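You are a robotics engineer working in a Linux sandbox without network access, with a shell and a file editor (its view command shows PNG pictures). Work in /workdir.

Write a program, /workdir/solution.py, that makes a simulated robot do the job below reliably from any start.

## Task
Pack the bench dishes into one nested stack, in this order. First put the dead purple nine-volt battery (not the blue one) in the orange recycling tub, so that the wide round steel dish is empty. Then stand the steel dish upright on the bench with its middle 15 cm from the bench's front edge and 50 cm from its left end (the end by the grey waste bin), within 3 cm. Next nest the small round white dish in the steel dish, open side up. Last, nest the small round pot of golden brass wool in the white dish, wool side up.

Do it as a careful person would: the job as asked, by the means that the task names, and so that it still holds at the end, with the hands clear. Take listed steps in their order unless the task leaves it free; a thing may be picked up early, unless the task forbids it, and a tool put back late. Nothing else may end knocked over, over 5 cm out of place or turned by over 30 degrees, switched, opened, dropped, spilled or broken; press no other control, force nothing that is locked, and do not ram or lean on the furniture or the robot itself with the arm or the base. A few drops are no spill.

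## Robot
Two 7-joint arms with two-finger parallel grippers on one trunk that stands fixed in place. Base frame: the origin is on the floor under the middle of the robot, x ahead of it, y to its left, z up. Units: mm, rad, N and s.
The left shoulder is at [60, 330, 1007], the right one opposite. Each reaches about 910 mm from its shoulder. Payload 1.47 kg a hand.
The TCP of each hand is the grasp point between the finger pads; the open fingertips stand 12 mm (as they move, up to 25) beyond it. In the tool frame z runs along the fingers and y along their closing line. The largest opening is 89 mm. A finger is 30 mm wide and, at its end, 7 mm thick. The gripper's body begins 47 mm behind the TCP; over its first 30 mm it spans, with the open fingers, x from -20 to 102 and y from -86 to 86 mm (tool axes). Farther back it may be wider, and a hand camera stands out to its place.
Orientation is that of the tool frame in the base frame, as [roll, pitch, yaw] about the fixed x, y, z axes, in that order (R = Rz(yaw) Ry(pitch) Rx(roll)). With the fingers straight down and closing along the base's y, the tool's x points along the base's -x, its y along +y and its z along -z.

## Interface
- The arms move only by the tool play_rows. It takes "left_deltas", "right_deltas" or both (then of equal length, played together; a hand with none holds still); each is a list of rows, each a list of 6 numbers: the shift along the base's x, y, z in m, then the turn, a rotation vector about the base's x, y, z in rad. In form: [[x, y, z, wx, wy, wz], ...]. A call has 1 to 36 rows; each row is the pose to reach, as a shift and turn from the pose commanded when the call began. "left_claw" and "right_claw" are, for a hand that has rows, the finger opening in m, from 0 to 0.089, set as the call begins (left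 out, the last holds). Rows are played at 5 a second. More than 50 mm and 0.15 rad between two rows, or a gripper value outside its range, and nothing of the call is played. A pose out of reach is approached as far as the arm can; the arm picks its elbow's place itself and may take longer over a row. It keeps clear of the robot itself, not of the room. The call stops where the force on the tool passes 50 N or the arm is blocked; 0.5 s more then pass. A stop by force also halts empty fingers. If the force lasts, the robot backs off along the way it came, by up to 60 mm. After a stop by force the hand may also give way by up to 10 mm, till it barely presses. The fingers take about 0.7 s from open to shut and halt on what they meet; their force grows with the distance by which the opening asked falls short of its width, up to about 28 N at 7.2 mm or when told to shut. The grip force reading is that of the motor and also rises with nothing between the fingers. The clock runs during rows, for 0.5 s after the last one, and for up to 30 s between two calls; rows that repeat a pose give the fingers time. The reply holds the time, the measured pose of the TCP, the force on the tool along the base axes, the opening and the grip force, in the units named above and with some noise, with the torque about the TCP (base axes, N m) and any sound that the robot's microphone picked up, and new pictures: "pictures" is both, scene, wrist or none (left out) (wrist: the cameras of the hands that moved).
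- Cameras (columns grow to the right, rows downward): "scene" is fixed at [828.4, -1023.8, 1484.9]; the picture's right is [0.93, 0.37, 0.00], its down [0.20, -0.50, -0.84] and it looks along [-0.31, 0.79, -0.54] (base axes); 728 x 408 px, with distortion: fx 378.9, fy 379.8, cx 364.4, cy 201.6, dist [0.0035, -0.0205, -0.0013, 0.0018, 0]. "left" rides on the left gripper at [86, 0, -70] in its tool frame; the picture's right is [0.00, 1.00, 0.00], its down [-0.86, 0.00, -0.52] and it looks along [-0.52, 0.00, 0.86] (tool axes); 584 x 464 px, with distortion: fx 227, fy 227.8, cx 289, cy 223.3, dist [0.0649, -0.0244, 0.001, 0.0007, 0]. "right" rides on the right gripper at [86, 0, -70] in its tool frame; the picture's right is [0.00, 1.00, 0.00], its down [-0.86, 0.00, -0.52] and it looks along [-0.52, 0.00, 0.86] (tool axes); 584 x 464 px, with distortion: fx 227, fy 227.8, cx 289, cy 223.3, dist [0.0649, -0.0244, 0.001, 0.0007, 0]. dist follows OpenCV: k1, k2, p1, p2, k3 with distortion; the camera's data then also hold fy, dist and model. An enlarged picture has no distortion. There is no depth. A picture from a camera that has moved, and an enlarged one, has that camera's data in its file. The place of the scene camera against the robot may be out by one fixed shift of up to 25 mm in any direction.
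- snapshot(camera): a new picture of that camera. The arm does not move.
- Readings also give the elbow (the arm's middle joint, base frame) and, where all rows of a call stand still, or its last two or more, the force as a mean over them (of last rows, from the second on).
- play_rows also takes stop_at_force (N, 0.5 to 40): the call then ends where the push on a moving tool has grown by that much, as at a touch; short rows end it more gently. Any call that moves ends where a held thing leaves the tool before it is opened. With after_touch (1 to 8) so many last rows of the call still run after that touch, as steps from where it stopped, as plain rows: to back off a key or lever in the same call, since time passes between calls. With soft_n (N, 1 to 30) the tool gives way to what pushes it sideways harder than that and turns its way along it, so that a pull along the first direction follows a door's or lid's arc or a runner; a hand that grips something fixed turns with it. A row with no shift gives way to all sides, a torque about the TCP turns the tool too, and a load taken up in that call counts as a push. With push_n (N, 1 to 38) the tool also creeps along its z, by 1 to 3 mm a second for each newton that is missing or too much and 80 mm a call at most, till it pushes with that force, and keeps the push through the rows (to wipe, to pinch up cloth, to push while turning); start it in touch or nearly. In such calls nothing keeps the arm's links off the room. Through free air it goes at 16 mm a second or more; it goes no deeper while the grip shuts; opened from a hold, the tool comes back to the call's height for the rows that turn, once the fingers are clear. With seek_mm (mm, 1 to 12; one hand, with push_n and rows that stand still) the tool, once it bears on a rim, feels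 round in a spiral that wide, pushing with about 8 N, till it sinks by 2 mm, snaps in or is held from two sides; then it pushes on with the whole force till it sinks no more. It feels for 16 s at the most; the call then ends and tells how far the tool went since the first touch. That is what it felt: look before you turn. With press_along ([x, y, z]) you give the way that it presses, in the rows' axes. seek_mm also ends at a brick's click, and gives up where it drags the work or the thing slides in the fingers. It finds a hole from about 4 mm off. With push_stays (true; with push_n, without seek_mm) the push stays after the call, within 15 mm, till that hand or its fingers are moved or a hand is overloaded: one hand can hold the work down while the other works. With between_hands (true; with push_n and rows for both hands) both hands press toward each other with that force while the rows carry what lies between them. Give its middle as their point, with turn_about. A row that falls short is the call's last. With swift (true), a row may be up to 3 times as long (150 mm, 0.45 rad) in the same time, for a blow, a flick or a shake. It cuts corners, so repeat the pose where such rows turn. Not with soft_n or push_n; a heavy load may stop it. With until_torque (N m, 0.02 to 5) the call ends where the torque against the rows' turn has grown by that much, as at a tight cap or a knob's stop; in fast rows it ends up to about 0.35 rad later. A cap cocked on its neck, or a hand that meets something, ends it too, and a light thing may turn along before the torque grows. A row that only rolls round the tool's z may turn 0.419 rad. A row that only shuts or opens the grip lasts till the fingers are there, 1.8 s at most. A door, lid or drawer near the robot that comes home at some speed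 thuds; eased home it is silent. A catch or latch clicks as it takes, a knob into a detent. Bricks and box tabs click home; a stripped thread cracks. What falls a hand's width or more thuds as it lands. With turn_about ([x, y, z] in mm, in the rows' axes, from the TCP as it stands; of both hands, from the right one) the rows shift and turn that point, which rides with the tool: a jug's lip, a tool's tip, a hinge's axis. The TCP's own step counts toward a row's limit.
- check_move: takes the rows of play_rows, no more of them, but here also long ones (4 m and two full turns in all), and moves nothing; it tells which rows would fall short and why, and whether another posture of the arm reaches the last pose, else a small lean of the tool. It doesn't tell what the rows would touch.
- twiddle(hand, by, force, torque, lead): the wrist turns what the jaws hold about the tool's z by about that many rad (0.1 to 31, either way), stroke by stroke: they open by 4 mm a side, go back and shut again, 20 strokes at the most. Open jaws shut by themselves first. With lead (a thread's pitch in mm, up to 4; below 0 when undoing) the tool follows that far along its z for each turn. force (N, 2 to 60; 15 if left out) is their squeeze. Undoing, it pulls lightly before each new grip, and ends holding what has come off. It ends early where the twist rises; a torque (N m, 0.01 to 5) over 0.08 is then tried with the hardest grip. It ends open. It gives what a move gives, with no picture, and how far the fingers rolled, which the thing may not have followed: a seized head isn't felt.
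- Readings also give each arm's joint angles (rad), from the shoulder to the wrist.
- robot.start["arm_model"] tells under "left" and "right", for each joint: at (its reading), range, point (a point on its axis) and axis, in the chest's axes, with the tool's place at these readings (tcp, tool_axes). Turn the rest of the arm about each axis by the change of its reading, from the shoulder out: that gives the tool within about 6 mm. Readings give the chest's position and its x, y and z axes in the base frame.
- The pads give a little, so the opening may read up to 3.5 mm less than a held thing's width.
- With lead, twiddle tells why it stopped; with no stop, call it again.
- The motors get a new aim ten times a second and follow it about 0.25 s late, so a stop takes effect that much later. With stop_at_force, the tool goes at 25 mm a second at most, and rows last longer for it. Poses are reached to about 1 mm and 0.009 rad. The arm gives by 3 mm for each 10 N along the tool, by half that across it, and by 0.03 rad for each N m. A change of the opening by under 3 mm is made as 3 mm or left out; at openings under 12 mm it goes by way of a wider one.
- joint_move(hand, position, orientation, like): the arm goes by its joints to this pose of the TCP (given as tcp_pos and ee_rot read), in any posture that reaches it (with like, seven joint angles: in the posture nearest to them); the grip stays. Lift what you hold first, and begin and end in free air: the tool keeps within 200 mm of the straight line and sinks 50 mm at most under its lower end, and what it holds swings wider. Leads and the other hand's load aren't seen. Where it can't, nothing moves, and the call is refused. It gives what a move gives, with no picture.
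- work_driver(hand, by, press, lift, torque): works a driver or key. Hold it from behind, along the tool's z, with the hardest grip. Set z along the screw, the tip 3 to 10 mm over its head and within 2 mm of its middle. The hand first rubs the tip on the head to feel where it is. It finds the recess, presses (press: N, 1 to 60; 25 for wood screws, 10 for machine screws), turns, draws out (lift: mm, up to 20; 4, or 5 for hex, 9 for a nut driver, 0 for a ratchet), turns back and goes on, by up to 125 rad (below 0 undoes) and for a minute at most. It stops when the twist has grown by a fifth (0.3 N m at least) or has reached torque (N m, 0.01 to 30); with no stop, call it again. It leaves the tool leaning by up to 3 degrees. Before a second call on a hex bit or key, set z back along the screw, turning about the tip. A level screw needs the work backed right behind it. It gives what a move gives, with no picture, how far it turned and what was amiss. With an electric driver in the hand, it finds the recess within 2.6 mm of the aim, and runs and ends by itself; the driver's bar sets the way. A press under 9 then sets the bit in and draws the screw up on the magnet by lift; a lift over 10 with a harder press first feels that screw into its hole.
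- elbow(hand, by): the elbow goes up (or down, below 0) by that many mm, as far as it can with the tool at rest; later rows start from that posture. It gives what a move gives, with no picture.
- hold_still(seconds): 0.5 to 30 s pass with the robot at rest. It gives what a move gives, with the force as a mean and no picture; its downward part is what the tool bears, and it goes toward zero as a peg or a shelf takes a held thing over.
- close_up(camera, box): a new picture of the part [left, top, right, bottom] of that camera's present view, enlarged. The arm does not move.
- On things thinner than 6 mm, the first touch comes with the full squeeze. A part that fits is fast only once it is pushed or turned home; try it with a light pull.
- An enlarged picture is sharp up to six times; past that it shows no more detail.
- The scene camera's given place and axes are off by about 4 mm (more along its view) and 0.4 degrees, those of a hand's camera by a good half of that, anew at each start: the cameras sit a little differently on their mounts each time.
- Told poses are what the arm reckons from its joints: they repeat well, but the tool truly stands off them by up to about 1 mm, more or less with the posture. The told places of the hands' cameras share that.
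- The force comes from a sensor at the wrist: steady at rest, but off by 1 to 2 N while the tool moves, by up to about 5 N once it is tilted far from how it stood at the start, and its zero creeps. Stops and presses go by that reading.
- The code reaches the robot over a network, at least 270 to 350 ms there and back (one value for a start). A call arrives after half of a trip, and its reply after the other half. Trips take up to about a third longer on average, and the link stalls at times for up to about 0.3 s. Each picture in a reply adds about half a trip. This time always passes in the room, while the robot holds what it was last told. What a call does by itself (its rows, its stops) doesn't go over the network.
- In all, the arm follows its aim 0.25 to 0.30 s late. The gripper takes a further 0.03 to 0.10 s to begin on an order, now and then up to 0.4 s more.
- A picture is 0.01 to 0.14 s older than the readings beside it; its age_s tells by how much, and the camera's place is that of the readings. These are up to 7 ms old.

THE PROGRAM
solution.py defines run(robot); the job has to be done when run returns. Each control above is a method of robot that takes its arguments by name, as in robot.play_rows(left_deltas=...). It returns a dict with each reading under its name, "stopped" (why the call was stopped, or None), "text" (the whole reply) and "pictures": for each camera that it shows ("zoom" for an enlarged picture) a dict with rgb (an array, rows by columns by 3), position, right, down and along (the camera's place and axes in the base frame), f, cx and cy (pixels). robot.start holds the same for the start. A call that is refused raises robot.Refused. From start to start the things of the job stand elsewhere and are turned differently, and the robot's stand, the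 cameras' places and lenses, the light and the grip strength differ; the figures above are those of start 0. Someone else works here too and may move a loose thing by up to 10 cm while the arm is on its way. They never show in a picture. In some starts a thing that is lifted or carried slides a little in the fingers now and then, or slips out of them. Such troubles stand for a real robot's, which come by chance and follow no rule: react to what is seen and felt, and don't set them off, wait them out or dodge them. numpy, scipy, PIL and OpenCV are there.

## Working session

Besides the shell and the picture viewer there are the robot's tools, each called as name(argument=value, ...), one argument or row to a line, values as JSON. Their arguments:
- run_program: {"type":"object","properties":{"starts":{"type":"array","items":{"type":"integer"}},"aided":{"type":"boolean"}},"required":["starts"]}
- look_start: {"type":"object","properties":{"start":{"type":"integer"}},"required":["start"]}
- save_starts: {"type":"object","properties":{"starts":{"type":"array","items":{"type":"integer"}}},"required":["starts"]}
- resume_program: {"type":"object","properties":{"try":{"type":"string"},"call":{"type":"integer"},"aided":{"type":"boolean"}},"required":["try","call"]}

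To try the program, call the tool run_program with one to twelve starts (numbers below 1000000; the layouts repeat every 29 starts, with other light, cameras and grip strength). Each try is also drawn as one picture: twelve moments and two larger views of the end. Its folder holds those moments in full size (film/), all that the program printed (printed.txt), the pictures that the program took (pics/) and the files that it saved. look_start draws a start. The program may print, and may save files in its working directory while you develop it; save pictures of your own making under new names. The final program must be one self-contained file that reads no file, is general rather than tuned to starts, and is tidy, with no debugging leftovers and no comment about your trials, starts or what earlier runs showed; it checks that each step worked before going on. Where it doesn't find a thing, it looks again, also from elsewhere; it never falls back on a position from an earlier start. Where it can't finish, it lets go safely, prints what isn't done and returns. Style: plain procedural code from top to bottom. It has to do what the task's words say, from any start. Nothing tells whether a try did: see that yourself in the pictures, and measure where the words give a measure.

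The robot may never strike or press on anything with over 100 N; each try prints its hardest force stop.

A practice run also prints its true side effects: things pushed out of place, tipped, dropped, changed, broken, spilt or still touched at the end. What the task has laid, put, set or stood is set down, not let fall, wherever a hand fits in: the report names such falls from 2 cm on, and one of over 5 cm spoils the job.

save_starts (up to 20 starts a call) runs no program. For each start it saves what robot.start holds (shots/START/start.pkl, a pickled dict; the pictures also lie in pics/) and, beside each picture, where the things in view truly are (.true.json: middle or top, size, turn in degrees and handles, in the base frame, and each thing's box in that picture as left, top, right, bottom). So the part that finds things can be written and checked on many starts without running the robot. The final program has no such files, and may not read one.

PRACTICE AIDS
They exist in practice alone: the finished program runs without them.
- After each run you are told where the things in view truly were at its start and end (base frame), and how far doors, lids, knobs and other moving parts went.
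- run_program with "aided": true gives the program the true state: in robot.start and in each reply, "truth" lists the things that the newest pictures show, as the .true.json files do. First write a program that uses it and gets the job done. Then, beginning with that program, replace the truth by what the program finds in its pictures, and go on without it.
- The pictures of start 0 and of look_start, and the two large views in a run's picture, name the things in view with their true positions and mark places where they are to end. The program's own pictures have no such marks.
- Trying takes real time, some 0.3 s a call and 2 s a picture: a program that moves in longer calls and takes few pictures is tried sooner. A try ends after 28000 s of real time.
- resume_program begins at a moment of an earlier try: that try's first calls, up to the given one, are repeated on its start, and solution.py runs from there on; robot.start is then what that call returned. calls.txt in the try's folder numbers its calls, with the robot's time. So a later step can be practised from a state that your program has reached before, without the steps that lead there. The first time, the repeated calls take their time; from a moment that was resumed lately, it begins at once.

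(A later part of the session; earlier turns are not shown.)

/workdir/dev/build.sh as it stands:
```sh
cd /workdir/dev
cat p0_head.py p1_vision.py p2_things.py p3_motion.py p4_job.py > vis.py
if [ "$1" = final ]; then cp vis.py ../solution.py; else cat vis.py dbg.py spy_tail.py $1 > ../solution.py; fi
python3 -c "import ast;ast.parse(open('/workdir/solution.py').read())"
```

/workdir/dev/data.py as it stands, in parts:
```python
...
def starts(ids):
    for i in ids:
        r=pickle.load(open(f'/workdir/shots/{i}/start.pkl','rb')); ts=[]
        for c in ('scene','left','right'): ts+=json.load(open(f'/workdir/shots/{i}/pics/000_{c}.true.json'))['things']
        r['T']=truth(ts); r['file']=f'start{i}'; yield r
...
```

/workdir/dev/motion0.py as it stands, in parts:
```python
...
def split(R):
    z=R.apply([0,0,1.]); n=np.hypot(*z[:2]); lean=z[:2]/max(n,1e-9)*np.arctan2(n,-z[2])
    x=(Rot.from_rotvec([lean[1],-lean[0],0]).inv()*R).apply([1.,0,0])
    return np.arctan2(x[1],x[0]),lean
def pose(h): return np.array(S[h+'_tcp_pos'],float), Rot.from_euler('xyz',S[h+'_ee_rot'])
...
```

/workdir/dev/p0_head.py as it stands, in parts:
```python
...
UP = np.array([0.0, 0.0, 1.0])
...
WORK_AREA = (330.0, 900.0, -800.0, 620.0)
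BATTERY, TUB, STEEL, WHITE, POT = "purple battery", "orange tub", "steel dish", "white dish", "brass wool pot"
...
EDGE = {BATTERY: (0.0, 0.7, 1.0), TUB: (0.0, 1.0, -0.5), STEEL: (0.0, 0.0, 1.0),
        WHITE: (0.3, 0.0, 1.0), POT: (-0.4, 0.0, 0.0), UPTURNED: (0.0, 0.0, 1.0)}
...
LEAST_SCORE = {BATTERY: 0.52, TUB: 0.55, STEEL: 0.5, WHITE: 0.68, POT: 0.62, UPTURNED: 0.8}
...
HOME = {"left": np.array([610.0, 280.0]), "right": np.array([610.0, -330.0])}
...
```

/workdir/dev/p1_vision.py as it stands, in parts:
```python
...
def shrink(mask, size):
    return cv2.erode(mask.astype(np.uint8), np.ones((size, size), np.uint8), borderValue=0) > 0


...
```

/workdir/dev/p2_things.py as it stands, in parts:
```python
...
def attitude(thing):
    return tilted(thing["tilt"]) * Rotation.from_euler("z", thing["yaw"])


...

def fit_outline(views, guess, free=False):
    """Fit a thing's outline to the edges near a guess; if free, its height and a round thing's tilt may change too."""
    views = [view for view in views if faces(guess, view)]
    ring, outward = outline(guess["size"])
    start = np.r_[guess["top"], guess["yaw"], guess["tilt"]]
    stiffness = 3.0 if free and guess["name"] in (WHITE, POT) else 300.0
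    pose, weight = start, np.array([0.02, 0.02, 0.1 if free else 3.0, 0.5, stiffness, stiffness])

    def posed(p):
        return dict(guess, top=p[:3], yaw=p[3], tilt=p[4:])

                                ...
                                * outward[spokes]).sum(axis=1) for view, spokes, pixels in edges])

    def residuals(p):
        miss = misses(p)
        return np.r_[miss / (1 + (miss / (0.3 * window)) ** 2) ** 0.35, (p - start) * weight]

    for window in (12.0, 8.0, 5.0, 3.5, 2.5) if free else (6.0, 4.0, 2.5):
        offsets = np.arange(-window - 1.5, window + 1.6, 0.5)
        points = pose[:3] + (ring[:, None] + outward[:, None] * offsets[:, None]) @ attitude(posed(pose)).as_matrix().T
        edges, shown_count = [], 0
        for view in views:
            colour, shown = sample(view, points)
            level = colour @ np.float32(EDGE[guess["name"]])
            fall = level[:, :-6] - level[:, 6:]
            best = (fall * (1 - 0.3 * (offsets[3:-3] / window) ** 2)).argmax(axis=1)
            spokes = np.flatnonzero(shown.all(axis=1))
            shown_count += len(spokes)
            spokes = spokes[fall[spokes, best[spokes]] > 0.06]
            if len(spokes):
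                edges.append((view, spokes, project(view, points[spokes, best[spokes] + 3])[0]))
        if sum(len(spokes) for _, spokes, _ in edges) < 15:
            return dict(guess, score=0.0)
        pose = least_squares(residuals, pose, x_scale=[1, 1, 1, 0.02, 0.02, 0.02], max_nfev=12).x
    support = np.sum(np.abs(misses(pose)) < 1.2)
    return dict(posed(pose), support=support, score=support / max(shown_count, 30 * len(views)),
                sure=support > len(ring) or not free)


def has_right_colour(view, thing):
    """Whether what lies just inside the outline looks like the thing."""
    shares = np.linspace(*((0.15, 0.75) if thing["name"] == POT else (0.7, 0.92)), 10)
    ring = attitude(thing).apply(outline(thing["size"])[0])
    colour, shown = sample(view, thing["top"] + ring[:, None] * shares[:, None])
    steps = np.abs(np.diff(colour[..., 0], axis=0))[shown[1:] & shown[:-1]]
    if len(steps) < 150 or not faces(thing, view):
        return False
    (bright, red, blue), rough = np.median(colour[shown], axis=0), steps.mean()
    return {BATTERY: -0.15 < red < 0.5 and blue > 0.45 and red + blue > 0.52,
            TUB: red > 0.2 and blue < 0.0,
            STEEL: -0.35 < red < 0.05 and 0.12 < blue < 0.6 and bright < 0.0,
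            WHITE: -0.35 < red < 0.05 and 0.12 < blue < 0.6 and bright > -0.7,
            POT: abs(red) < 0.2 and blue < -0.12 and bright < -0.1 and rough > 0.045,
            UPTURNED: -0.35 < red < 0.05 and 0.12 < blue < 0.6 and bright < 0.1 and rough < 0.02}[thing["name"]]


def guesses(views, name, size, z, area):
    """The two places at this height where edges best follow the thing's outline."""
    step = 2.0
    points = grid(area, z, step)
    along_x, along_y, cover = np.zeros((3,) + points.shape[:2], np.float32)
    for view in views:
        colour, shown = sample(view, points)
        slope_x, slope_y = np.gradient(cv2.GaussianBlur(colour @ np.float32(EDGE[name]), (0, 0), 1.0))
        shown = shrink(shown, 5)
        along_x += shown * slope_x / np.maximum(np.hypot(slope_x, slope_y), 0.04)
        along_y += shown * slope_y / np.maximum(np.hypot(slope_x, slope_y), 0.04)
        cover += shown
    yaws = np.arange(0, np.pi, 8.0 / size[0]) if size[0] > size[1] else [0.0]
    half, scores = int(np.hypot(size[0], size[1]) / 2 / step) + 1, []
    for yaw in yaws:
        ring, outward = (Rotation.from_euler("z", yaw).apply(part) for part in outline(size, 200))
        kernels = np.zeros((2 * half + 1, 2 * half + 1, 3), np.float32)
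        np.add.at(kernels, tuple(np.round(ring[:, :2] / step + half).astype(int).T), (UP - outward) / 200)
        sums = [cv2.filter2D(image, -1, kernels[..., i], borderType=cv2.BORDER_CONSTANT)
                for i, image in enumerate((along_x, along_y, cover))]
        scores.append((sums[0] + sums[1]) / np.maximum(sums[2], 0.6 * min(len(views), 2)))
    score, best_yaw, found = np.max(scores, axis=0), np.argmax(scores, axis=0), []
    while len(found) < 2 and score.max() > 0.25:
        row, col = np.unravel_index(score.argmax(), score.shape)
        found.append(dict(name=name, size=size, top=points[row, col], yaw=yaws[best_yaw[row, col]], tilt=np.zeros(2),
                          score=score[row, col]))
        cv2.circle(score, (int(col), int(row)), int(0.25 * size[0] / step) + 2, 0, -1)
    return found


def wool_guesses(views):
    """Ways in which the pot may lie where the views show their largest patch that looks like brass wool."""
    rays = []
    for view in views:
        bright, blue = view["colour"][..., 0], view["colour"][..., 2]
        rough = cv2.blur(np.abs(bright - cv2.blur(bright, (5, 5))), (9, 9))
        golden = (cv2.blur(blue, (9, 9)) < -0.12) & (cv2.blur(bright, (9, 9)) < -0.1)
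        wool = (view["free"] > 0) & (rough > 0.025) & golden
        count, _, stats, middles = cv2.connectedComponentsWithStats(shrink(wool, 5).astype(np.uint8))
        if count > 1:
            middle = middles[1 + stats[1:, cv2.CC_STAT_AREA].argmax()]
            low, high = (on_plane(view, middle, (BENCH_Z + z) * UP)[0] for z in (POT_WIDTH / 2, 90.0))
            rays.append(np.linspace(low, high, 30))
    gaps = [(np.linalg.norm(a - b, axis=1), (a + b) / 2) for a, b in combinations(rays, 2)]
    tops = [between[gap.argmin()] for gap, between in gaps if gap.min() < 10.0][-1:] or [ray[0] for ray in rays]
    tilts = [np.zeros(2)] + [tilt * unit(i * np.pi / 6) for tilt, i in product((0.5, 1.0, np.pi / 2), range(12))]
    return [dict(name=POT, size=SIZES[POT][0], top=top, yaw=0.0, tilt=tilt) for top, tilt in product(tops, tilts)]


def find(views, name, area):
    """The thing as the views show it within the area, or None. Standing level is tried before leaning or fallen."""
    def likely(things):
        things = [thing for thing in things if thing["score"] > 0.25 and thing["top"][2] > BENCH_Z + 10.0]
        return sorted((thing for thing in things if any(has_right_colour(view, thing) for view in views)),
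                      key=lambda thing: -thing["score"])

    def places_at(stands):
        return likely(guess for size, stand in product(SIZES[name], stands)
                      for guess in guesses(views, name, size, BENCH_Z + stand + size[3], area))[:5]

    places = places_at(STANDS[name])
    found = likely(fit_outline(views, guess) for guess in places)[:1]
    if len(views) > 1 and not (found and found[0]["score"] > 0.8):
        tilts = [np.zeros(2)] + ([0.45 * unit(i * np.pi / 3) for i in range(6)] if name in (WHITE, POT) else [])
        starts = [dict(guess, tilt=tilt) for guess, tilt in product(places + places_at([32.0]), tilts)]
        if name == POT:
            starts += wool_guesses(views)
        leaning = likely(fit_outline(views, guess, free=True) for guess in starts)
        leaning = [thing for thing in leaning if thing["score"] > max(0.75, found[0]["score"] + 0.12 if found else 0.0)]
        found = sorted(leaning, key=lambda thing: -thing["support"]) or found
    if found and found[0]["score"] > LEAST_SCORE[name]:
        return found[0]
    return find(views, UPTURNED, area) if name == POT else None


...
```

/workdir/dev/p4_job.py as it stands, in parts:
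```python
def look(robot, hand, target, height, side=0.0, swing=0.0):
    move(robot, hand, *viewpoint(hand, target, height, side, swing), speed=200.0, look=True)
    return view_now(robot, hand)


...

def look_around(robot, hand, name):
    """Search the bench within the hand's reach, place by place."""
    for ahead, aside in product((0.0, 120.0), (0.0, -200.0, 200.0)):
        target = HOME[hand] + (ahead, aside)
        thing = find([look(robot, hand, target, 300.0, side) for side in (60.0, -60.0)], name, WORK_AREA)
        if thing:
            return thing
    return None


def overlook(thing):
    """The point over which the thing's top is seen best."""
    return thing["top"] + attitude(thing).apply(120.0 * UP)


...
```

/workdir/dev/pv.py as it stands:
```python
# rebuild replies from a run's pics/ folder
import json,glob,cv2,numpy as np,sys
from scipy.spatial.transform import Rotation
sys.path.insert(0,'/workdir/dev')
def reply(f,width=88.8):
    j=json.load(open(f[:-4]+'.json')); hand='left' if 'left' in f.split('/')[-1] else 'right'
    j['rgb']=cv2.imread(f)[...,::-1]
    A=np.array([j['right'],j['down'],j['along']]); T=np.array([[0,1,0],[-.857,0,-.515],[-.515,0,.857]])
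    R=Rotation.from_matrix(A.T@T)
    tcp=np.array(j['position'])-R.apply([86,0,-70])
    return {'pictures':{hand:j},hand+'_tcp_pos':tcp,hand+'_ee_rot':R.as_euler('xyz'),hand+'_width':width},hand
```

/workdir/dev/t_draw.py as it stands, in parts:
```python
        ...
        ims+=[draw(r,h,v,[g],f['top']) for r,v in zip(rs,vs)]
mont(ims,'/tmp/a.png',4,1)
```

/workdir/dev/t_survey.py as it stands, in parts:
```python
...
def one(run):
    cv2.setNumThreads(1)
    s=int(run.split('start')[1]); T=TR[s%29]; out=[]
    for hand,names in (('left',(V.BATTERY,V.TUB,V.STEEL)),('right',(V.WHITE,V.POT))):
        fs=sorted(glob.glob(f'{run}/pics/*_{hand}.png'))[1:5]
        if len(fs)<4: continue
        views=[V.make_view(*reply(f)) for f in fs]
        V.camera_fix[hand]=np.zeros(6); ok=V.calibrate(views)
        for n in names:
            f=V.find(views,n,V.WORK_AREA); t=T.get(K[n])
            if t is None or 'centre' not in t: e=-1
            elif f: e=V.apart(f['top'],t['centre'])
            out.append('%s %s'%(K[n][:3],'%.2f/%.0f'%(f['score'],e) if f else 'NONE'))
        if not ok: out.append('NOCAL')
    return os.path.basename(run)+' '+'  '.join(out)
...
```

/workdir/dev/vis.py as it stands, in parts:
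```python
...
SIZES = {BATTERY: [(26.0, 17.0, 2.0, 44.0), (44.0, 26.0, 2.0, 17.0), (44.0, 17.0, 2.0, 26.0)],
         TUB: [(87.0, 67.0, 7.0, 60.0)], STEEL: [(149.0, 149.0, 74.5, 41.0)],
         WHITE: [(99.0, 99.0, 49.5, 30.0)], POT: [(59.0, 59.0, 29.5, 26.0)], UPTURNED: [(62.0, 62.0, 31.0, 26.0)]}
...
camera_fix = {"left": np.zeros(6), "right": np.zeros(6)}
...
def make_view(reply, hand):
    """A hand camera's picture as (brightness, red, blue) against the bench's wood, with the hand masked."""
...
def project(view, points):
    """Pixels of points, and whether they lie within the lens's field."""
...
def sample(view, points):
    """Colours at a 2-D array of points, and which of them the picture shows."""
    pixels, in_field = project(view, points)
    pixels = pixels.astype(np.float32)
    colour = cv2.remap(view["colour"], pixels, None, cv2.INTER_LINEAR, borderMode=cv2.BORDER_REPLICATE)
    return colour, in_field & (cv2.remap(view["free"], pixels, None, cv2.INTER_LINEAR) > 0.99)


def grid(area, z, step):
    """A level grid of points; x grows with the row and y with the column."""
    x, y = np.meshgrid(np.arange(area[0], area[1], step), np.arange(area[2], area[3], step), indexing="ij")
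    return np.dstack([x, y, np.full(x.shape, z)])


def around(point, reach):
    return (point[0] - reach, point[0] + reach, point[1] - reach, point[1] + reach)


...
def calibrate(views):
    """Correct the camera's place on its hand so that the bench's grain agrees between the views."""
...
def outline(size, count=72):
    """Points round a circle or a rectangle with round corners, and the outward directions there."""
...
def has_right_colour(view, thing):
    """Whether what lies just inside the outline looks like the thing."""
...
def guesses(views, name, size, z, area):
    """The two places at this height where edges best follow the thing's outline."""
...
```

```bash
cd /workdir/dev; cp p2_things.py /tmp/p2_old.py; python3 - <<'E'
s=open('p2_things.py').read()
s=s.replace('''def fit_outline(views, guess, free=False):
''','''def stands_out(name, view, points, outward):
    """Where an outline can show as an edge: the tub's rim doesn't over a wall that faces the camera."""
    sight = view["position"] - points
    return (name != TUB) | ((sight[..., :2] * outward[..., :2]).sum(axis=-1) < 0.08 * sight[..., 2])


def fit_outline(views, guess, free=False):
''')
s=s.replace('''        points = pose[:3] + (ring[:, None] + outward[:, None] * offsets[:, None]) @ attitude(posed(pose)).as_matrix().T
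''','''        turn = attitude(posed(pose))
        points = pose[:3] + (ring[:, None] + outward[:, None] * offsets[:, None]) @ turn.as_matrix().T
''')
s=s.replace('''            spokes = np.flatnonzero(shown.all(axis=1))
''','''            clear = stands_out(guess["name"], view, points.mean(axis=1), turn.apply(outward))
            spokes = np.flatnonzero(shown.all(axis=1) & clear)
''')
s=s.replace('''        slope_x, slope_y = np.gradient(cv2.GaussianBlur(colour @ np.float32(EDGE[name]), (0, 0), 1.0))
        shown = shrink(shown, 5)
        along_x += shown * slope_x / np.maximum(np.hypot(slope_x, slope_y), 0.04)
        along_y += shown * slope_y / np.maximum(np.hypot(slope_x, slope_y), 0.04)
        cover += shown
''','''        slope = np.dstack(np.gradient(cv2.GaussianBlur(colour @ np.float32(EDGE[name]), (0, 0), 1.0)))
        slope /= np.maximum(np.linalg.norm(slope, axis=2, keepdims=True), 0.04)
        shown = shrink(shown, 5)
        clear = shown & stands_out(name, view, points, -slope)
        along_x += clear * slope[..., 0]
        along_y += clear * slope[..., 1]
        cover += shown
''')
open('p2_things.py','w').write(s)
E
sh build.sh final; cd ..; sed -i "s/for hand,names in (('left',(V.BATTERY,V.TUB,V.STEEL)),('right',(V.WHITE,V.POT))):/for hand,names in (('left',(V.BATTERY,V.TUB,V.STEEL)),('right',(V.WHITE,V.POT))) if not os.environ.get('TUB') else (('left',(V.TUB,)),):/" dev/t_survey.py;  export OMP_NUM_THREADS=1 OPENBLAS_NUM_THREADS=1; time TUB=1 python3 dev/t_survey.py '01[1-9]_*' | awk '{printf "%s %s; ", $1,$3}'
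```

```text
011_start31 0.98/2; 011_start32 1.00/1; 011_start33 0.99/1; 011_start34 0.99/1; 011_start35 1.00/0; 011_start37 0.94/0; 011_start38 NONE; 011_start39 0.99/0; 011_start40 1.00/0; 011_start41 0.99/0; 011_start42 1.00/1; 011_start44 1.00/0; 013_start46 0.94/1; 014_start47 0.95/0; 013_start48 0.78/0; 012_start49 0.92/0; 014_start50 0.72/1; 012_start51 NONE; 013_start52 1.00/2; 012_start54 0.99/1; 014_start55 0.98/1; 012_start56 0.85/1; 012_start57 0.90/2; 012_start58 0.95/1; 016_start59 0.98/1; 015_start60 1.00/0; 015_start61 1.00/1; 017_start62 1.00/0; 016_start63 1.00/1; 017_start64 1.00/0; 015_start65 NONE; 015_start66 0.97/1; 017_start67 NONE; 016_start68 0.95/1; 016_start69 0.99/1; 018_start70 1.00/1; 017_start71 1.00/1; 018_start72 0.65/1; 018_start73 1.00/1; 017_start74 1.00/1; 018_start75 0.97/1; 018_start76 0.95/1; 018_start77 0.70/0; 018_start78 0.92/1; 018_start79 0.78/3; 019_start1001 0.98/2; 019_start1002 1.00/1; 019_start1003 0.99/0; 019_start1004 0.95/0; 019_start1005 0.74/2; 019_start1006 0.92/2; 019_start1007 0.82/1; 019_start1008 NONE; 019_start1009 0.99/1; 019_start1010 0.96/1; 019_start1011 0.97/1; 019_start1012 0.99/0; 
real	0m56.016s
user	1m47.269s
sys	0m1.653s
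```

```bash
cd /workdir; cat > /tmp/t2.py <<'E'
import sys; sys.path.insert(0,'/workdir/dev')
from pv import *
import vis as V, data
rows=[]
for run in sys.argv[1:]:
  s=int(run.split('start')[1]); T=next(data.starts([s%29]))['T']['tub']; print(run,T['centre'],T['yaw'])
  fs=sorted(glob.glob(f'/workdir/runs/{run}/pics/*left.png'))[1:5]
  views=[V.make_view(*reply(f)) for f in fs]
  V.camera_fix['left']=np.zeros(6);V.calibrate(views)
  for g in V.guesses(views,V.TUB,V.SIZES[V.TUB][0],960.,V.WORK_AREA):
        t=V.fit_outline(views,g)
        print('  ',np.round(g['top']),round(g['score'],2),np.round(t['top']),round(t['score'],2),[V.has_right_colour(v,t) for v in views])
  ims=[]
  for kind in range(2):
   for f,v in list(zip(fs,views)):
    P=V.grid(V.around(T['centre'],90),960.,1.0)
    if kind==0:
        px=V.project(v,P)[0].astype(np.float32); im=cv2.remap(cv2.imread(f),px,None,cv2.INTER_LINEAR)
    else:
        c,s=V.sample(v,P); l=c@np.float32(V.EDGE[V.TUB])
        im=cv2.cvtColor(np.clip(l*150+90,0,255).astype(np.uint8),cv2.COLOR_GRAY2BGR)
    ims.append(im)
  rows.append(np.hstack(ims))
cv2.imwrite('/tmp/a.png',np.vstack(rows))
E
python3 /tmp/t2.py 011_start38 012_start51 015_start65 017_start67 019_start1008
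```

```text
011_start38 [686.0, 432.0, 930.0] -82.0
   [680. 436. 960.] 0.42 [674. 438. 960.] 0.32 [np.True_, False, np.True_, False]
   [680. 410. 960.] 0.36 [679. 405. 960.] 0.31 [np.True_, np.True_, np.True_, False]
012_start51 [505.0, 417.0, 930.0] -9.0
   [494. 414. 960.] 0.44 [494. 408. 960.] 0.48 [np.True_, np.True_, np.True_, np.True_]
   [504. 336. 960.] 0.35 [504. 337. 960.] 0.49 [np.False_, np.False_, np.False_, np.False_]
015_start65 [765.0, 425.0, 930.0] 120.0
   [768. 422. 960.] 0.67 [765. 422. 960.] 0.54 [np.True_, np.True_, False, False]
   [746. 410. 960.] 0.44 [748. 412. 960.] 0.36 [np.True_, np.True_, False, False]
017_start67 [686.0, 432.0, 930.0] -82.0
   [680. 438. 960.] 0.41 [675. 440. 960.] 0.3 [np.True_, False, np.True_, False]
   [678. 408. 960.] 0.34 [681. 409. 960.] 0.29 [np.True_, np.True_, np.True_, False]
019_start1008 [505.0, 417.0, 930.0] -9.0
   [494. 416. 960.] 0.43 [494. 411. 960.] 0.48 [np.True_, np.True_, np.True_, np.True_]
   [520. 410. 960.] 0.36 [513. 407. 960.] 0.48 [np.True_, np.True_, np.True_, np.True_]
```

View /tmp/a.png

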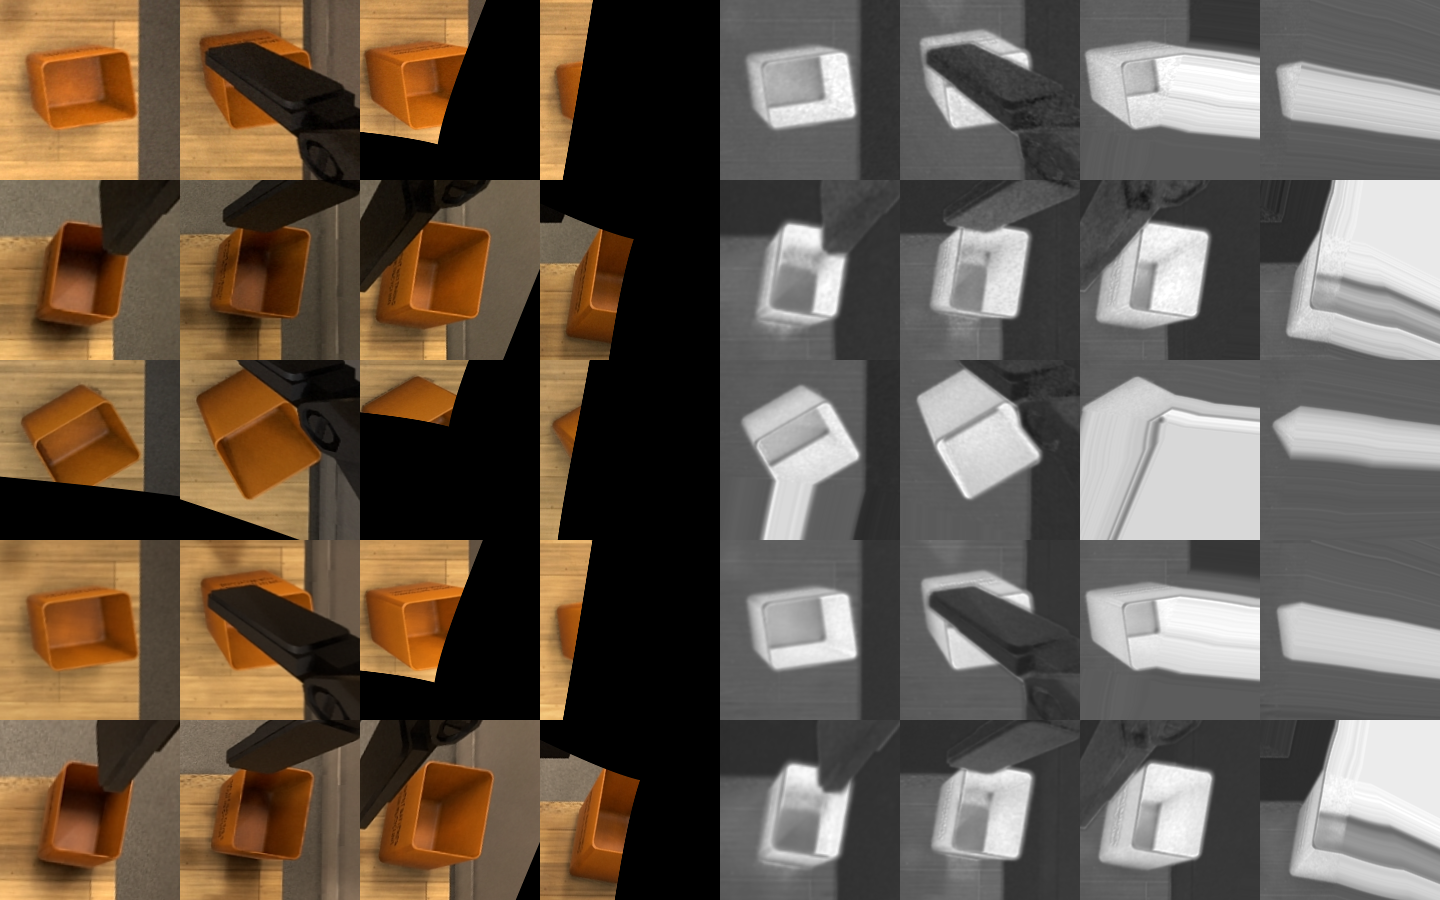

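```bash
cd /workdir/dev; python3 - <<'E'
s=open('p2_things.py').read()
old=s[s.index("    for view in views:\n        colour, shown = sample(view, points)\n        slope = np.dstack"):s.index("    yaws = np.arange(0, np.pi, 8.0")]
new='''    # Where the tub's rim doesn't stand out, its foot does.
    for view, at_foot in product(views, (False, True) if name == TUB else (False,)):
        level = points - at_foot * size[3] * UP
        colour, shown = sample(view, level)
        slope = np.dstack(np.gradient(cv2.GaussianBlur(colour @ np.float32(EDGE[name]), (0, 0), 1.0)))
        slope /= np.maximum(np.linalg.norm(slope, axis=2, keepdims=True), 0.04)
        shown = shrink(shown, 5)
        clear = shown & (stands_out(name, view, level, -slope) != at_foot)
        along_x += clear * slope[..., 0]
        along_y += clear * slope[..., 1]
        cover += shown & (not at_foot)
'''
s=s.replace(old,new)
s=s.replace("max(shown_count, 30 * len(views))","max(shown_count, 30 * min(len(views), 2))")
open('p2_things.py','w').write(s)
E
sh build.sh final; cd ..; export OMP_NUM_THREADS=1 OPENBLAS_NUM_THREADS=1; time TUB=1 python3 dev/t_survey.py '01[1-9]_*' | awk '{printf "%s %s; ", $1,$3}'
```

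```text
011_start31 0.99/2; 011_start32 NONE; 011_start33 0.99/1; 011_start34 NONE; 011_start35 NONE; 011_start37 NONE; 011_start38 0.80/2; 011_start39 NONE; 011_start40 1.00/0; 011_start41 0.99/0; 011_start42 1.00/1; 011_start44 1.00/0; 013_start46 0.95/1; 014_start47 0.95/0; 013_start48 1.00/0; 012_start49 0.89/0; 014_start50 0.96/1; 012_start51 0.99/1; 013_start52 1.00/2; 012_start54 0.99/1; 014_start55 0.98/1; 012_start56 0.83/1; 012_start57 1.00/2; 012_start58 0.95/1; 016_start59 0.98/1; 015_start60 1.00/0; 015_start61 NONE; 017_start62 1.00/0; 016_start63 NONE; 017_start64 1.00/0; 015_start65 1.00/3; 015_start66 NONE; 017_start67 0.78/1; 016_start68 NONE; 016_start69 0.99/1; 018_start70 1.00/1; 017_start71 1.00/1; 018_start72 1.00/1; 018_start73 1.00/1; 017_start74 1.00/1; 018_start75 0.97/1; 018_start76 0.95/1; 018_start77 0.99/2; 018_start78 0.91/1; 018_start79 0.99/3; 019_start1001 0.97/2; 019_start1002 1.00/1; 019_start1003 0.99/0; 019_start1004 NONE; 019_start1005 1.00/2; 019_start1006 0.92/2; 019_start1007 0.97/1; 019_start1008 0.99/2; 019_start1009 1.00/1; 019_start1010 0.96/1; 019_start1011 NONE; 019_start1012 0.99/0; 
real	0m59.585s
user	1m54.886s
sys	0m1.974s
```

```bash
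cd /workdir/dev; python3 - <<'E'
s=open('p2_things.py').read()
old=s[s.index("    # Where the tub's rim doesn't stand out, its foot does.\n"):s.index("    yaws = np.arange(0, np.pi, 8.0")]
new='''    for view in views:
        slope, shown = edge_slopes(view, name, points)
        slope[~stands_out(name, view, points, -slope)] = 0.0
        if name == TUB:
            # Where the tub's rim doesn't stand out, its foot does.
            feet = points - size[3] * UP
            foot_slope = edge_slopes(view, name, feet)[0]
            slope += foot_slope * (shown & ~stands_out(name, view, feet, -foot_slope))[..., None]
        sums += np.dstack([slope, shown])
'''
s=s.replace(old,new)
s=s.replace("    along_x, along_y, cover = np.zeros((3,) + points.shape[:2], np.float32)\n","    sums = np.zeros(points.shape, np.float32)\n")
s=s.replace('''        sums = [cv2.filter2D(image, -1, kernels[..., i], borderType=cv2.BORDER_CONSTANT)
                for i, image in enumerate((along_x, along_y, cover))]
        scores.append((sums[0] + sums[1]) / np.maximum(sums[2], 0.6 * min(len(views), 2)))
''','''        along_x, along_y, cover = (cv2.filter2D(sums[..., i], -1, kernels[..., i], borderType=cv2.BORDER_CONSTANT)
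                                   for i in range(3))
        scores.append((along_x + along_y) / np.maximum(cover, 0.6 * min(len(views), 2)))
''')
s=s.replace('''def guesses(views, name, size, z, area):
''','''def edge_slopes(view, name, points):
    """The way in which the thing's colour rises at each point of a grid, and which points the picture shows."""
    colour, shown = sample(view, points)
    slope = np.dstack(np.gradient(cv2.GaussianBlur(colour @ np.float32(EDGE[name]), (0, 0), 1.0)))
    shown = shrink(shown, 5)
    return shown[..., None] * slope / np.maximum(np.linalg.norm(slope, axis=2, keepdims=True), 0.04), shown


def guesses(views, name, size, z, area):
''')
open('p2_things.py','w').write(s)
E
sh build.sh final; cd ..; export OMP_NUM_THREADS=1 OPENBLAS_NUM_THREADS=1; time TUB=1 python3 dev/t_survey.py '01[1-9]_*' | awk '{printf "%s %s; ", $1,$3}'
```

```text
011_start31 0.99/2; 011_start32 1.00/1; 011_start33 1.00/1; 011_start34 0.99/1; 011_start35 1.00/0; 011_start37 0.94/0; 011_start38 0.80/2; 011_start39 1.00/0; 011_start40 1.00/0; 011_start41 0.99/0; 011_start42 1.00/1; 011_start44 1.00/0; 013_start46 0.94/1; 014_start47 0.95/0; 013_start48 1.00/0; 012_start49 0.93/0; 014_start50 0.98/1; 012_start51 1.00/1; 013_start52 1.00/2; 012_start54 0.99/1; 014_start55 0.98/1; 012_start56 0.83/1; 012_start57 1.00/2; 012_start58 0.94/1; 016_start59 0.98/1; 015_start60 1.00/0; 015_start61 1.00/1; 017_start62 1.00/0; 016_start63 1.00/1; 017_start64 1.00/0; 015_start65 1.00/3; 015_start66 0.97/1; 017_start67 0.78/1; 016_start68 0.95/1; 016_start69 0.99/1; 018_start70 0.99/1; 017_start71 1.00/1; 018_start72 1.00/1; 018_start73 1.00/1; 017_start74 1.00/1; 018_start75 0.97/1; 018_start76 0.95/1; 018_start77 0.99/2; 018_start78 0.91/1; 018_start79 0.98/3; 019_start1001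 0.97/2; 019_start1002 1.00/1; 019_start1003 0.99/0; 019_start1004 0.95/0; 019_start1005 1.00/2; 019_start1006 0.92/2; 019_start1007 0.99/1; 019_start1008 0.99/2; 019_start1009 1.00/1; 019_start1010 0.96/1; 019_start1011 0.97/1; 019_start1012 0.99/0; 
real	0m47.632s
user	1m31.741s
sys	0m1.490s
```

```bash
cd /workdir/dev; python3 - <<'E'
s=open('p2_things.py').read()
s=s.replace('''def find(views, name, area):
    """The thing as the views show it within the area, or None. Standing level is tried before leaning or fallen."""
''','''def find(views, name, area, faint=False):
    """The thing as the views show it within the area, or None. Standing level is tried before leaning or fallen."""
''')
s=s.replace('''    if found and found[0]["score"] > LEAST_SCORE[name]:
''','''    if found and (faint or found[0]["score"] > LEAST_SCORE[name]):
''')
open('p2_things.py','w').write(s)
s=open('p4_job.py').read()
old=s[s.index("def look_around("):s.index("def overlook(")]
new='''def look_around(robot, hand, name):
    """Search the bench within the hand's reach, place by place; short of a clear sight, give the best faint one."""
    pairs = []
    for ahead, aside in product((0.0, 120.0), (0.0, -200.0, 200.0)):
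        pairs.append([look(robot, hand, HOME[hand] + (ahead, aside), 300.0, side) for side in (60.0, -60.0)])
        thing = find(pairs[-1], name, WORK_AREA)
        if thing:
            return thing
    sightings = [find(pair, name, WORK_AREA, faint=True) for pair in pairs]
    return max(filter(None, sightings), key=lambda thing: thing["support"], default=None)


'''
s=s.replace(old,new)
open('p4_job.py','w').write(s)
E
sh build.sh final; cd /workdir/dev;  export OMP_NUM_THREADS=1 OPENBLAS_NUM_THREADS=1; (time python3 t_pairs.py tub $(ls ../runs | grep -E '^01[1256]_')) 2>&1 | tail -40
```

```text
015_start59 016 tub MISSED d4 [732. 341. 930.] 0
015_start59 019 tub MISSED d0 [732. 341. 930.] 0
015_start60 011 tub MISSED d1 [500. 359. 930.] 0
015_start60 016 tub MISSED d3 [502. 360. 930.] 0
015_start61 011 tub MISSED d0 [687. 338. 930.] 0
015_start61 016 tub MISSED d0 [687. 338. 930.] 0
015_start62 013 tub d171 e1.0 dz-0.0 tilt 0/0 s0.62 h60 0.6s
015_start62 042 tub MISSED d6 [641. 324. 930.] 0
015_start62 044 tub d172 e6.3 dz7.5 tilt 0/0 s0.83 h60 0.4s
015_start63 013 tub d181 e0.8 dz0.0 tilt 0/0 s0.62 h60 0.6s
015_start64 011 tub MISSED d0 [554. 361. 930.] 0
015_start64 013 tub d154 e0.5 dz-0.0 tilt 0/0 s0.63 h60 0.7s
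015_start66 011 tub MISSED d0 [574. 246. 930.] 0
015_start66 016 tub MISSED d8 [574. 254. 930.] 0
015_start66 018 tub d144 e1.0 dz0.2 tilt 0/0 s0.74 h60 0.6s
015_start66 021 tub d145 e0.7 dz0.1 tilt 0/0 s0.73 h60 0.6s
016_start59 011 tub MISSED d0 [732. 337. 930.] 0
016_start59 013 tub d199 e0.9 dz0.0 tilt 0/0 s0.63 h60 0.5s
016_start59 016 tub MISSED d0 [732. 337. 930.] 0
016_start59 021 tub MISSED d0 [732. 337. 930.] 0
016_start59 027 tub MISSED d0 [732. 337. 930.] 0
016_start59 029 tub d201 e0.7 dz0.0 tilt 0/0 s0.63 h60 0.5s
016_start62 013 tub d171 e0.4 dz0.0 tilt 0/0 s0.62 h60 0.5s
016_start62 019 tub MISSED d9 [648. 328. 930.] 0
016_start62 027 tub d179 e1.0 dz0.0 tilt 0/0 s0.63 h60 0.5s
016_start63 013 tub d182 e0.8 dz0.0 tilt 0/0 s0.62 h60 0.6s
016_start64 011 tub MISSED d0 [554. 361. 930.] 0
016_start64 015 tub d154 e0.6 dz-0.1 tilt 0/0 s0.65 h60 0.6s
016_start67 031 tub MISSED d0 [686. 432. 930.] 0
016_start68 011 tub MISSED d0 [590. 311. 930.] 0
016_start68 016 tub MISSED d2 [588. 312. 930.] 0
016_start68 021 tub MISSED d0 [588. 312. 930.] 0
016_start68 027 tub MISSED d0 [588. 312. 930.] 0
016_start69 013 tub d183 e0.6 dz0.1 tilt 0/0 s0.62 h60 0.5s
016_start70 018 tub d158 e1.4 dz-0.0 tilt 0/0 s0.63 h60 0.5s
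016_start70 022 tub MISSED d1 [645. 309. 930.] 0

real	3m0.303s
user	2m55.907s
sys	0m3.151s
```

```bash
cd /workdir; cat > /tmp/t3.py <<'E'
import sys; sys.path.insert(0,'/workdir/dev')
from pv import *
import vis as V, data
rows=[]
for run in sys.argv[1:]:
  s=int(run.split('start')[1]); T=next(data.starts([s%29]))['T']['battery']; print(run,T['centre'],T['yaw'])
  fs=sorted(glob.glob(f'/workdir/runs/{run}/pics/*left.png'))[1:5]
  views=[V.make_view(*reply(f)) for f in fs]
  V.camera_fix['left']=np.zeros(6);V.calibrate(views)
  print(V.find(views,V.BATTERY,V.WORK_AREA,True))
  for size in V.SIZES[V.BATTERY]:
   for g in V.guesses(views,V.BATTERY,size,914.+size[3],V.WORK_AREA):
        t=V.fit_outline(views,g)
        print('  ',np.round(g['top']),round(g['score'],2),np.round(t['top']),round(t['score'],2),[V.has_right_colour(v,t) for v in views])
  ims=[]
  for kind in range(2):
   for f,v in list(zip(fs,views)):
    P=V.grid(V.around(T['centre'],90),940.,1.0)
    if kind==0:
        px=V.project(v,P)[0].astype(np.float32); im=cv2.remap(cv2.imread(f),px,None,cv2.INTER_LINEAR)
    else:
        c,s=V.sample(v,P); l=c@np.float32(V.EDGE[V.BATTERY])
        im=cv2.cvtColor(np.clip(l*150+90,0,255).astype(np.uint8),cv2.COLOR_GRAY2BGR)
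    ims.append(im)
  rows.append(np.hstack(ims))
cv2.imwrite('/tmp/a.png',np.vstack(rows))
E
python3 /tmp/t3.py 017_start64 015_start64; cat runs/017_start64/printed.txt; head -30 runs/017_start64/log.txt | cut -c1-200
```

```text
017_start64 [590.0, 210.0, 938.0] -90.0
{'name': 'purple battery', 'size': (26.0, 17.0, 2.0, 44.0), 'top': array([589.44179059, 210.5532845 , 957.64324714]), 'yaw': np.float64(1.5366702705940536), 'tilt': array([0.00022214, 0.00085034]), 'score': np.float64(0.6666666666666666), 'support': np.int64(192), 'sure': np.True_}
   [726. 168. 958.] 0.72 [724. 169. 958.] 0.44 [np.False_, np.False_, False, np.False_]
   [590. 210. 958.] 0.59 [589. 211. 958.] 0.67 [np.False_, np.True_, np.False_, np.True_]
   [746. 156. 931.] 0.63 [747. 159. 931.] 0.33 [np.False_, np.False_, False, np.False_]
   [786. 164. 931.] 0.58 [787. 166. 931.] 0.29 [np.False_, np.False_, False, np.False_]
   [746. 162. 940.] 0.6 [746. 166. 940.] 0.36 [np.False_, np.False_, False, np.False_]
   [580. 348. 940.] 0.59 [581. 350. 940.] 0.38 [np.False_, np.False_, np.False_, np.False_]
015_start64 [590.0, 210.0, 938.0] -90.0
{'name': 'purple battery', 'size': (26.0, 17.0, 2.0, 44.0), 'top': array([589.61551609, 210.47141757, 957.74495417]), 'yaw': np.float64(1.5352329210902025), 'tilt': array([0.00013607, 0.00089801]), 'score': np.float64(0.6909722222222222), 'support': np.int64(199), 'sure': np.True_}
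   [726. 168. 958.] 0.63 [724. 169. 958.] 0.4 [np.False_, np.False_, False, np.False_]
   [590. 210. 958.] 0.6 [590. 210. 958.] 0.69 [np.False_, np.True_, np.False_, np.True_]
   [746. 156. 931.] 0.63 [747. 159. 931.] 0.33 [np.False_, np.False_, False, np.False_]
   [786. 164. 931.] 0.6 [787. 165. 931.] 0.35 [np.False_, np.False_, False, np.False_]
   [746. 164. 940.] 0.62 [746. 166. 940.] 0.37 [np.False_, np.False_, False, np.False_]
   [766. 156. 940.] 0.61 [765. 155. 940.] 0.38 [np.False_, np.False_, False, np.False_]
Done: the battery is in the tub, and the three dishes stand nested on their spot.
pur+ drop28 ste+ whi+ drop18 bra+ drop31 t=226 pics 40
        true nine volt battery [590.0, 210.0, 938.0] -90.0 0
        true battery recycling tub [554.0, 361.0, 930.0] -12.0 0
        true parts dish [590.0, 210.0, 921.0] -90.0 0
        true oil dish [569.0, -137.0, 916.0] 110.0 0
        true brass wool pot [611.0, -460.0, 913.0] -2.0 0
t6.4 right n28 at [548.4, -330.3, 1177.8] F [-0.3, 0.2, 0.0] w 89.0 g 0.1 j7 0.042  
t12.7 left n27 at [548.9, 285.8, 1177.6] F [0.3, 0.5, -0.2] w 89.0 g 0.0 j7 0.002  pic 2
t17.1 left n17 at [551.2, 342.9, 1067.7] F [0.1, 0.1, 0.1] w 89.0 g 0.0 j7 -1.82  pic 3
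t21.6 left n17 at [543.1, 225.3, 1068.2] F [0.4, 0.6, -0.2] w 89.0 g 0.0 j7 0.154  pic 4
t26.1 left n17 at [659.2, 210.1, 1067.2] F [0.0, 0.1, -0.3] w 89.0 g 0.2 j7 1.724  pic 5
  ## calibrate (True, array([-2.61,  2.07,  5.96, -0.03, -0.08, -0.01]))
  ## find ('purple battery', 4, None)
  ## find ('steel dish', 4, 'steel dish top [589.5 210.3 940.9] yaw 9 tilt [ 0. -0.] h41 s0.95')
  ## find ('orange tub', 4, 'orange tub top [553.9 360.8 959.8] yaw 167 tilt [-0.  0.] h60 s0.63')
  ## find_stack_spot [594.62864859  21.84619518]
t39.8 left n17 at [548.7, 285.2, 1178.1] F [0.2, 0.3, -0.1] w 89.0 g 0.0 j7 0.003  
t41.2 right n3 at [548.1, -329.9, 1177.9] F [-0.3, 0.2, -0.1] w 89.0 g 0.0 j7 0.056  pic 6
t45.8 right n17 at [546.5, -272.7, 1067.2] F [-0.1, -0.1, 0.1] w 89.0 g 0.1 j7 1.806  pic 7
t50.2 right n17 at [548.4, -390.1, 1068.3] F [-0.3, 0.3, -0.1] w 89.0 g 0.2 j7 -0.073  pic 8
t54.7 right n17 at [665.4, -396.0, 1067.1] F [-0.4, 0.0, -0.3] w 89.0 g 0.0 j7 -1.812  pic 9
  ## calibrate (True, array([-2.84,  0.53,  1.08,  0.01, -0.12, -0.27]))
  ## find ('white dish', 4, 'white dish top [ 568.9 -136.5  930. ] yaw 33 tilt [ 0. -0.] h30 s1.00')
  ## find ('brass wool pot', 4, 'brass wool pot top [ 610.4 -459.5  926.1] yaw -10 tilt [0. 0.] h26 s0.96')
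t60.1 right n17 at [549.3, -329.7, 1177.4] F [0.0, 0.3, -0.2] w 89.0 g 0.1 j7 0.054  
t62.4 left n7 at [489.0, 412.0, 1042.6] F [0.1, 0.3, 0.0] w 89.0 g 0.1 j7 -0.124  pic 10
t64.4 left n5 at [495.9, 301.9, 1041.9] F [0.2, 0.4, 0.0] w 89.0 g 0.0 j7 0.15  pic 11
  ## find ('orange tub', 2, 'orange tub top [553.8 361.4 959.7] yaw 168 tilt [ 0. -0.] h60 s0.84')
t66.7 left n5 at [554.7, 345.4, 1109.2] F [0.0, 0.4, -0.2] w 89.0 g 0.2 j7 -0.143  pic 12
t69.0 left n6 at [542.7, 226.2, 1106.6] F [0.1, 0.2, 0.1] w 89.0 g 0.1 j7 0.136  pic 13
  ## find ('purple battery', 2, 'purple battery top [589.7 211.3 957.9] yaw 88 tilt [0. 0.] h44 s0.72')
```

```bash
cd /workdir/dev; cat > /tmp/t4.py <<'E'
import sys; sys.path.insert(0,'/workdir/dev')
from t_pairs import *
rows=[]
for run in sys.argv[1:]:
  rs,h,vs,T=next(pairs(run)); mid=(vs[0]['position']+vs[1]['position'])/2; print(run,T['tub']['centre'],T['tub']['yaw'])
  for g in V.guesses(vs,V.TUB,V.SIZES[V.TUB][0],960.,V.around(mid,190)):
        t=V.fit_outline(vs,g)
        print('  ',np.round(g['top']),round(g['score'],2),np.round(t['top']),round(t['score'],2),[V.has_right_colour(v,t) for v in vs],[V.has_right_colour(v,g) for v in vs])
        for v in vs:
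            ring=V.attitude(t).apply(V.outline(t['size'])[0]); c,s=V.sample(v,t['top']+ring[:,None]*np.linspace(.7,.92,10)[:,None])
            if s.sum(): print('       ',s.sum(),np.round(np.median(c[s],axis=0),2))
E
python3 /tmp/t4.py 016_start68 016_start59 016_start64; cat t_find.py | head -20
```

```text
016_start68 [590.0, 311.0, 930.0] 34.0
   [601. 323. 960.] 0.36 [595. 322. 960.] 0.32 [np.False_, np.True_] [np.True_, np.True_]
        720 [-0.96  0.17 -0.09]
        720 [-0.47  0.28 -0.23]
   [521. 337. 960.] 0.31 [518. 336. 960.] 0.52 [np.False_, np.False_] [np.False_, np.False_]
        669 [-0.09  0.01 -0.01]
        575 [-0.29  0.04 -0.03]
016_start59 [732.0, 337.0, 930.0] 176.0
   [589. 407. 960.] 0.43 [590. 407. 960.] 0.58 [np.False_, False] [np.False_, False]
        720 [-0.07  0.01  0.01]
        118 [-0.63 -0.13  0.31]
   [591. 343. 960.] 0.41 [591. 342. 960.] 0.5 [np.False_, np.False_] [np.False_, np.False_]
        516 [-0.02  0.   -0.01]
        450 [-0.38  0.04 -0.01]
016_start64 [554.0, 361.0, 930.0] -12.0
   [515. 429. 960.] 0.36 [516. 432. 960.] 0.44 [np.False_, np.False_] [np.False_, np.False_]
        720 [-0.2   0.02 -0.02]
        720 [-0.1   0.01 -0.02]
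   [567. 355. 960.] 0.33 [561. 349. 960.] 0.41 [np.False_, np.True_] [np.False_, np.True_]
        720 [-0.82  0.16 -0.07]
        720 [-0.8   0.34 -0.41]
from data import *
import vis as V, time, os
np.set_printoptions(precision=2,suppress=True,linewidth=200)
FIX=pickle.load(open('fix007.pkl','rb'))
K={V.STEEL:'steel',V.WHITE:'white',V.POT:'pot',V.TUB:'tub',V.BATTERY:'battery'}
def true_thing(T,n):
    t=T[K[n]]; size=V.SIZES[n][0]
    return dict(name=n,size=size,top=np.r_[t['centre'][:2],t['foot_top_z'][0]+size[3]],yaw=np.radians(t['yaw']),tilt=np.zeros(2))
if __name__=='__main__':
  for n,h,idx in ((V.TUB,'left',(4,5)),(V.BATTERY,'left',(6,7)),(V.STEEL,'left',(6,7)),(V.WHITE,'right',(4,5)),(V.POT,'right',(6,7))):
    print(n)
    for s in (1,4,7,9,14,16,20,24):
        R=list(recs(f'../runs/007_start{s}/rec_*.pkl'))
        V.camera_fix[h]=FIX[s,h]
        rs=[r for r in R[1:] if h in r['pictures']]
        vs=[V.make_view(rs[i],h) for i in idx]
        T=true_thing(rs[idx[1]]['T'],n); t=time.time()
        G=[g for size in V.SIZES[n] for st in V.STANDS[n] for g in V.guesses(vs,n,size,900+st+size[3],V.around(T['top'],190))]
        G.sort(key=lambda g:-g['score']); t1=time.time()-t
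        F=[V.fit_outline(vs,g,10,0.003 if n in (V.TUB,V.BATTERY) else .2) for g in G[:4]]
```

```bash
cd /workdir/dev; cp p2_things.py /tmp/p2_foot.py; python3 - <<'E'
s=open('p2_things.py').read(); o=open('/tmp/p2_old.py').read()
s=s[:s.index("def edge_slopes(")]+o[o.index("def guesses("):o.index("def wool_guesses(")]+s[s.index("def wool_guesses("):]
s=s.replace("TUB: red > 0.2 and blue < 0.0","TUB: red > 0.14 and blue < 0.05")
open('p2_things.py','w').write(s)
E
sh build.sh final; diff /tmp/p2_old.py p2_things.py; cd ..; export OMP_NUM_THREADS=1 OPENBLAS_NUM_THREADS=1; time TUB=1 python3 dev/t_survey.py '01[1-9]_*' | awk '{printf "%s %s; ", $1,$3}'; cd dev; (python3 t_pairs.py tub $(ls ../runs | grep -E '^01[12]_') > /tmp/o1 & python3 t_pairs.py tub $(ls ../runs | grep -E '^01[568]_') > /tmp/o2; wait); cat /tmp/o1 /tmp/o2 | awk '$4=="MISSED" || substr($4,2)+0<110 || substr($5,2)+0>4'
```

```text
29a30,35
> def stands_out(name, view, points, outward):
>     """Where an outline can show as an edge: the tub's rim doesn't over a wall that faces the camera."""
>     sight = view["position"] - points
>     return (name != TUB) | ((sight[..., :2] * outward[..., :2]).sum(axis=-1) < 0.08 * sight[..., 2])
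> 
> 
52c58,59
<         points = pose[:3] + (ring[:, None] + outward[:, None] * offsets[:, None]) @ attitude(posed(pose)).as_matrix().T
---
>         turn = attitude(posed(pose))
>         points = pose[:3] + (ring[:, None] + outward[:, None] * offsets[:, None]) @ turn.as_matrix().T
59c66,67
<             spokes = np.flatnonzero(shown.all(axis=1))
---
>             clear = stands_out(guess["name"], view, points.mean(axis=1), turn.apply(outward))
>             spokes = np.flatnonzero(shown.all(axis=1) & clear)
68c76
<     return dict(posed(pose), support=support, score=support / max(shown_count, 30 * len(views)),
---
>     return dict(posed(pose), support=support, score=support / max(shown_count, 30 * min(len(views), 2)),
82c90
<             TUB: red > 0.2 and blue < 0.0,
---
>             TUB: red > 0.14 and blue < 0.05,
138c146
< def find(views, name, area):
---
> def find(views, name, area, faint=False):
159c167
<     if found and found[0]["score"] > LEAST_SCORE[name]:
---
>     if found and (faint or found[0]["score"] > LEAST_SCORE[name]):
011_start31 0.97/2; 011_start32 1.00/1; 011_start33 0.99/1; 011_start34 0.99/1; 011_start35 1.00/0; 011_start37 0.94/0; 011_start38 0.80/2; 011_start39 1.00/0; 011_start40 1.00/0; 011_start41 0.99/0; 011_start42 1.00/1; 011_start44 1.00/0; 013_start46 0.94/1; 014_start47 0.95/0; 013_start48 1.00/0; 012_start49 0.90/1; 014_start50 0.96/3; 012_start51 0.90/15; 013_start52 1.00/2; 012_start54 0.99/1; 014_start55 0.98/1; 012_start56 0.86/1; 012_start57 1.00/2; 012_start58 0.95/1; 016_start59 0.98/1; 015_start60 1.00/0; 015_start61 1.00/1; 017_start62 1.00/0; 016_start63 1.00/1; 017_start64 1.00/0; 015_start65 1.00/3; 015_start66 0.97/1; 017_start67 0.78/1; 016_start68 0.95/1; 016_start69 0.99/1; 018_start70 0.99/1; 017_start71 1.00/1;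 018_start72 1.00/1; 018_start73 0.99/1; 017_start74 1.00/1; 018_start75 0.97/1; 018_start76 0.95/1; 018_start77 1.00/2; 018_start78 0.92/1; 018_start79 0.97/3; 019_start1001 0.99/1; 019_start1002 1.00/1; 019_start1003 0.99/0; 019_start1004 0.95/0; 019_start1005 1.00/2; 019_start1006 0.92/2; 019_start1007 0.97/5; 019_start1008 0.82/12; 019_start1009 1.00/1; 019_start1010 0.96/0; 019_start1011 0.97/1; 019_start1012 1.00/0; 011_start32 013 tub d183 e19.6 dz0.1 tilt 0/0 s0.59 h60 0.7s
011_start33 019 tub d172 e8.1 dz9.5 tilt 0/0 s0.83 h60 0.5s
011_start34 013 tub d182 e13.7 dz13.2 tilt 0/0 s0.80 h60 0.5s
011_start38 019 tub d227 e11.8 dz10.1 tilt 0/0 s0.83 h60 0.4s
012_start55 019 tub d229 e11.3 dz10.4 tilt 0/0 s0.82 h60 0.4s
015_start61 013 tub d183 e15.3 dz-0.1 tilt 0/0 s0.58 h60 0.6s
015_start62 044 tub d172 e6.2 dz7.5 tilt 0/0 s0.83 h60 0.5s
016_start62 019 tub d9 e0.6 dz0.2 tilt 0/0 s0.73 h60 0.6s
016_start67 033 tub d226 e10.9 dz10.5 tilt 0/0 s0.82 h60 0.4s
018_start78 018 tub d180 e6.2 dz6.7 tilt 0/0 s0.83 h60 0.6s
018_start78 024 tub d186 e14.1 dz-0.0 tilt 0/0 s0.57 h60 0.4s
real	0m52.291s
user	1m40.986s
sys	0m1.749s
```

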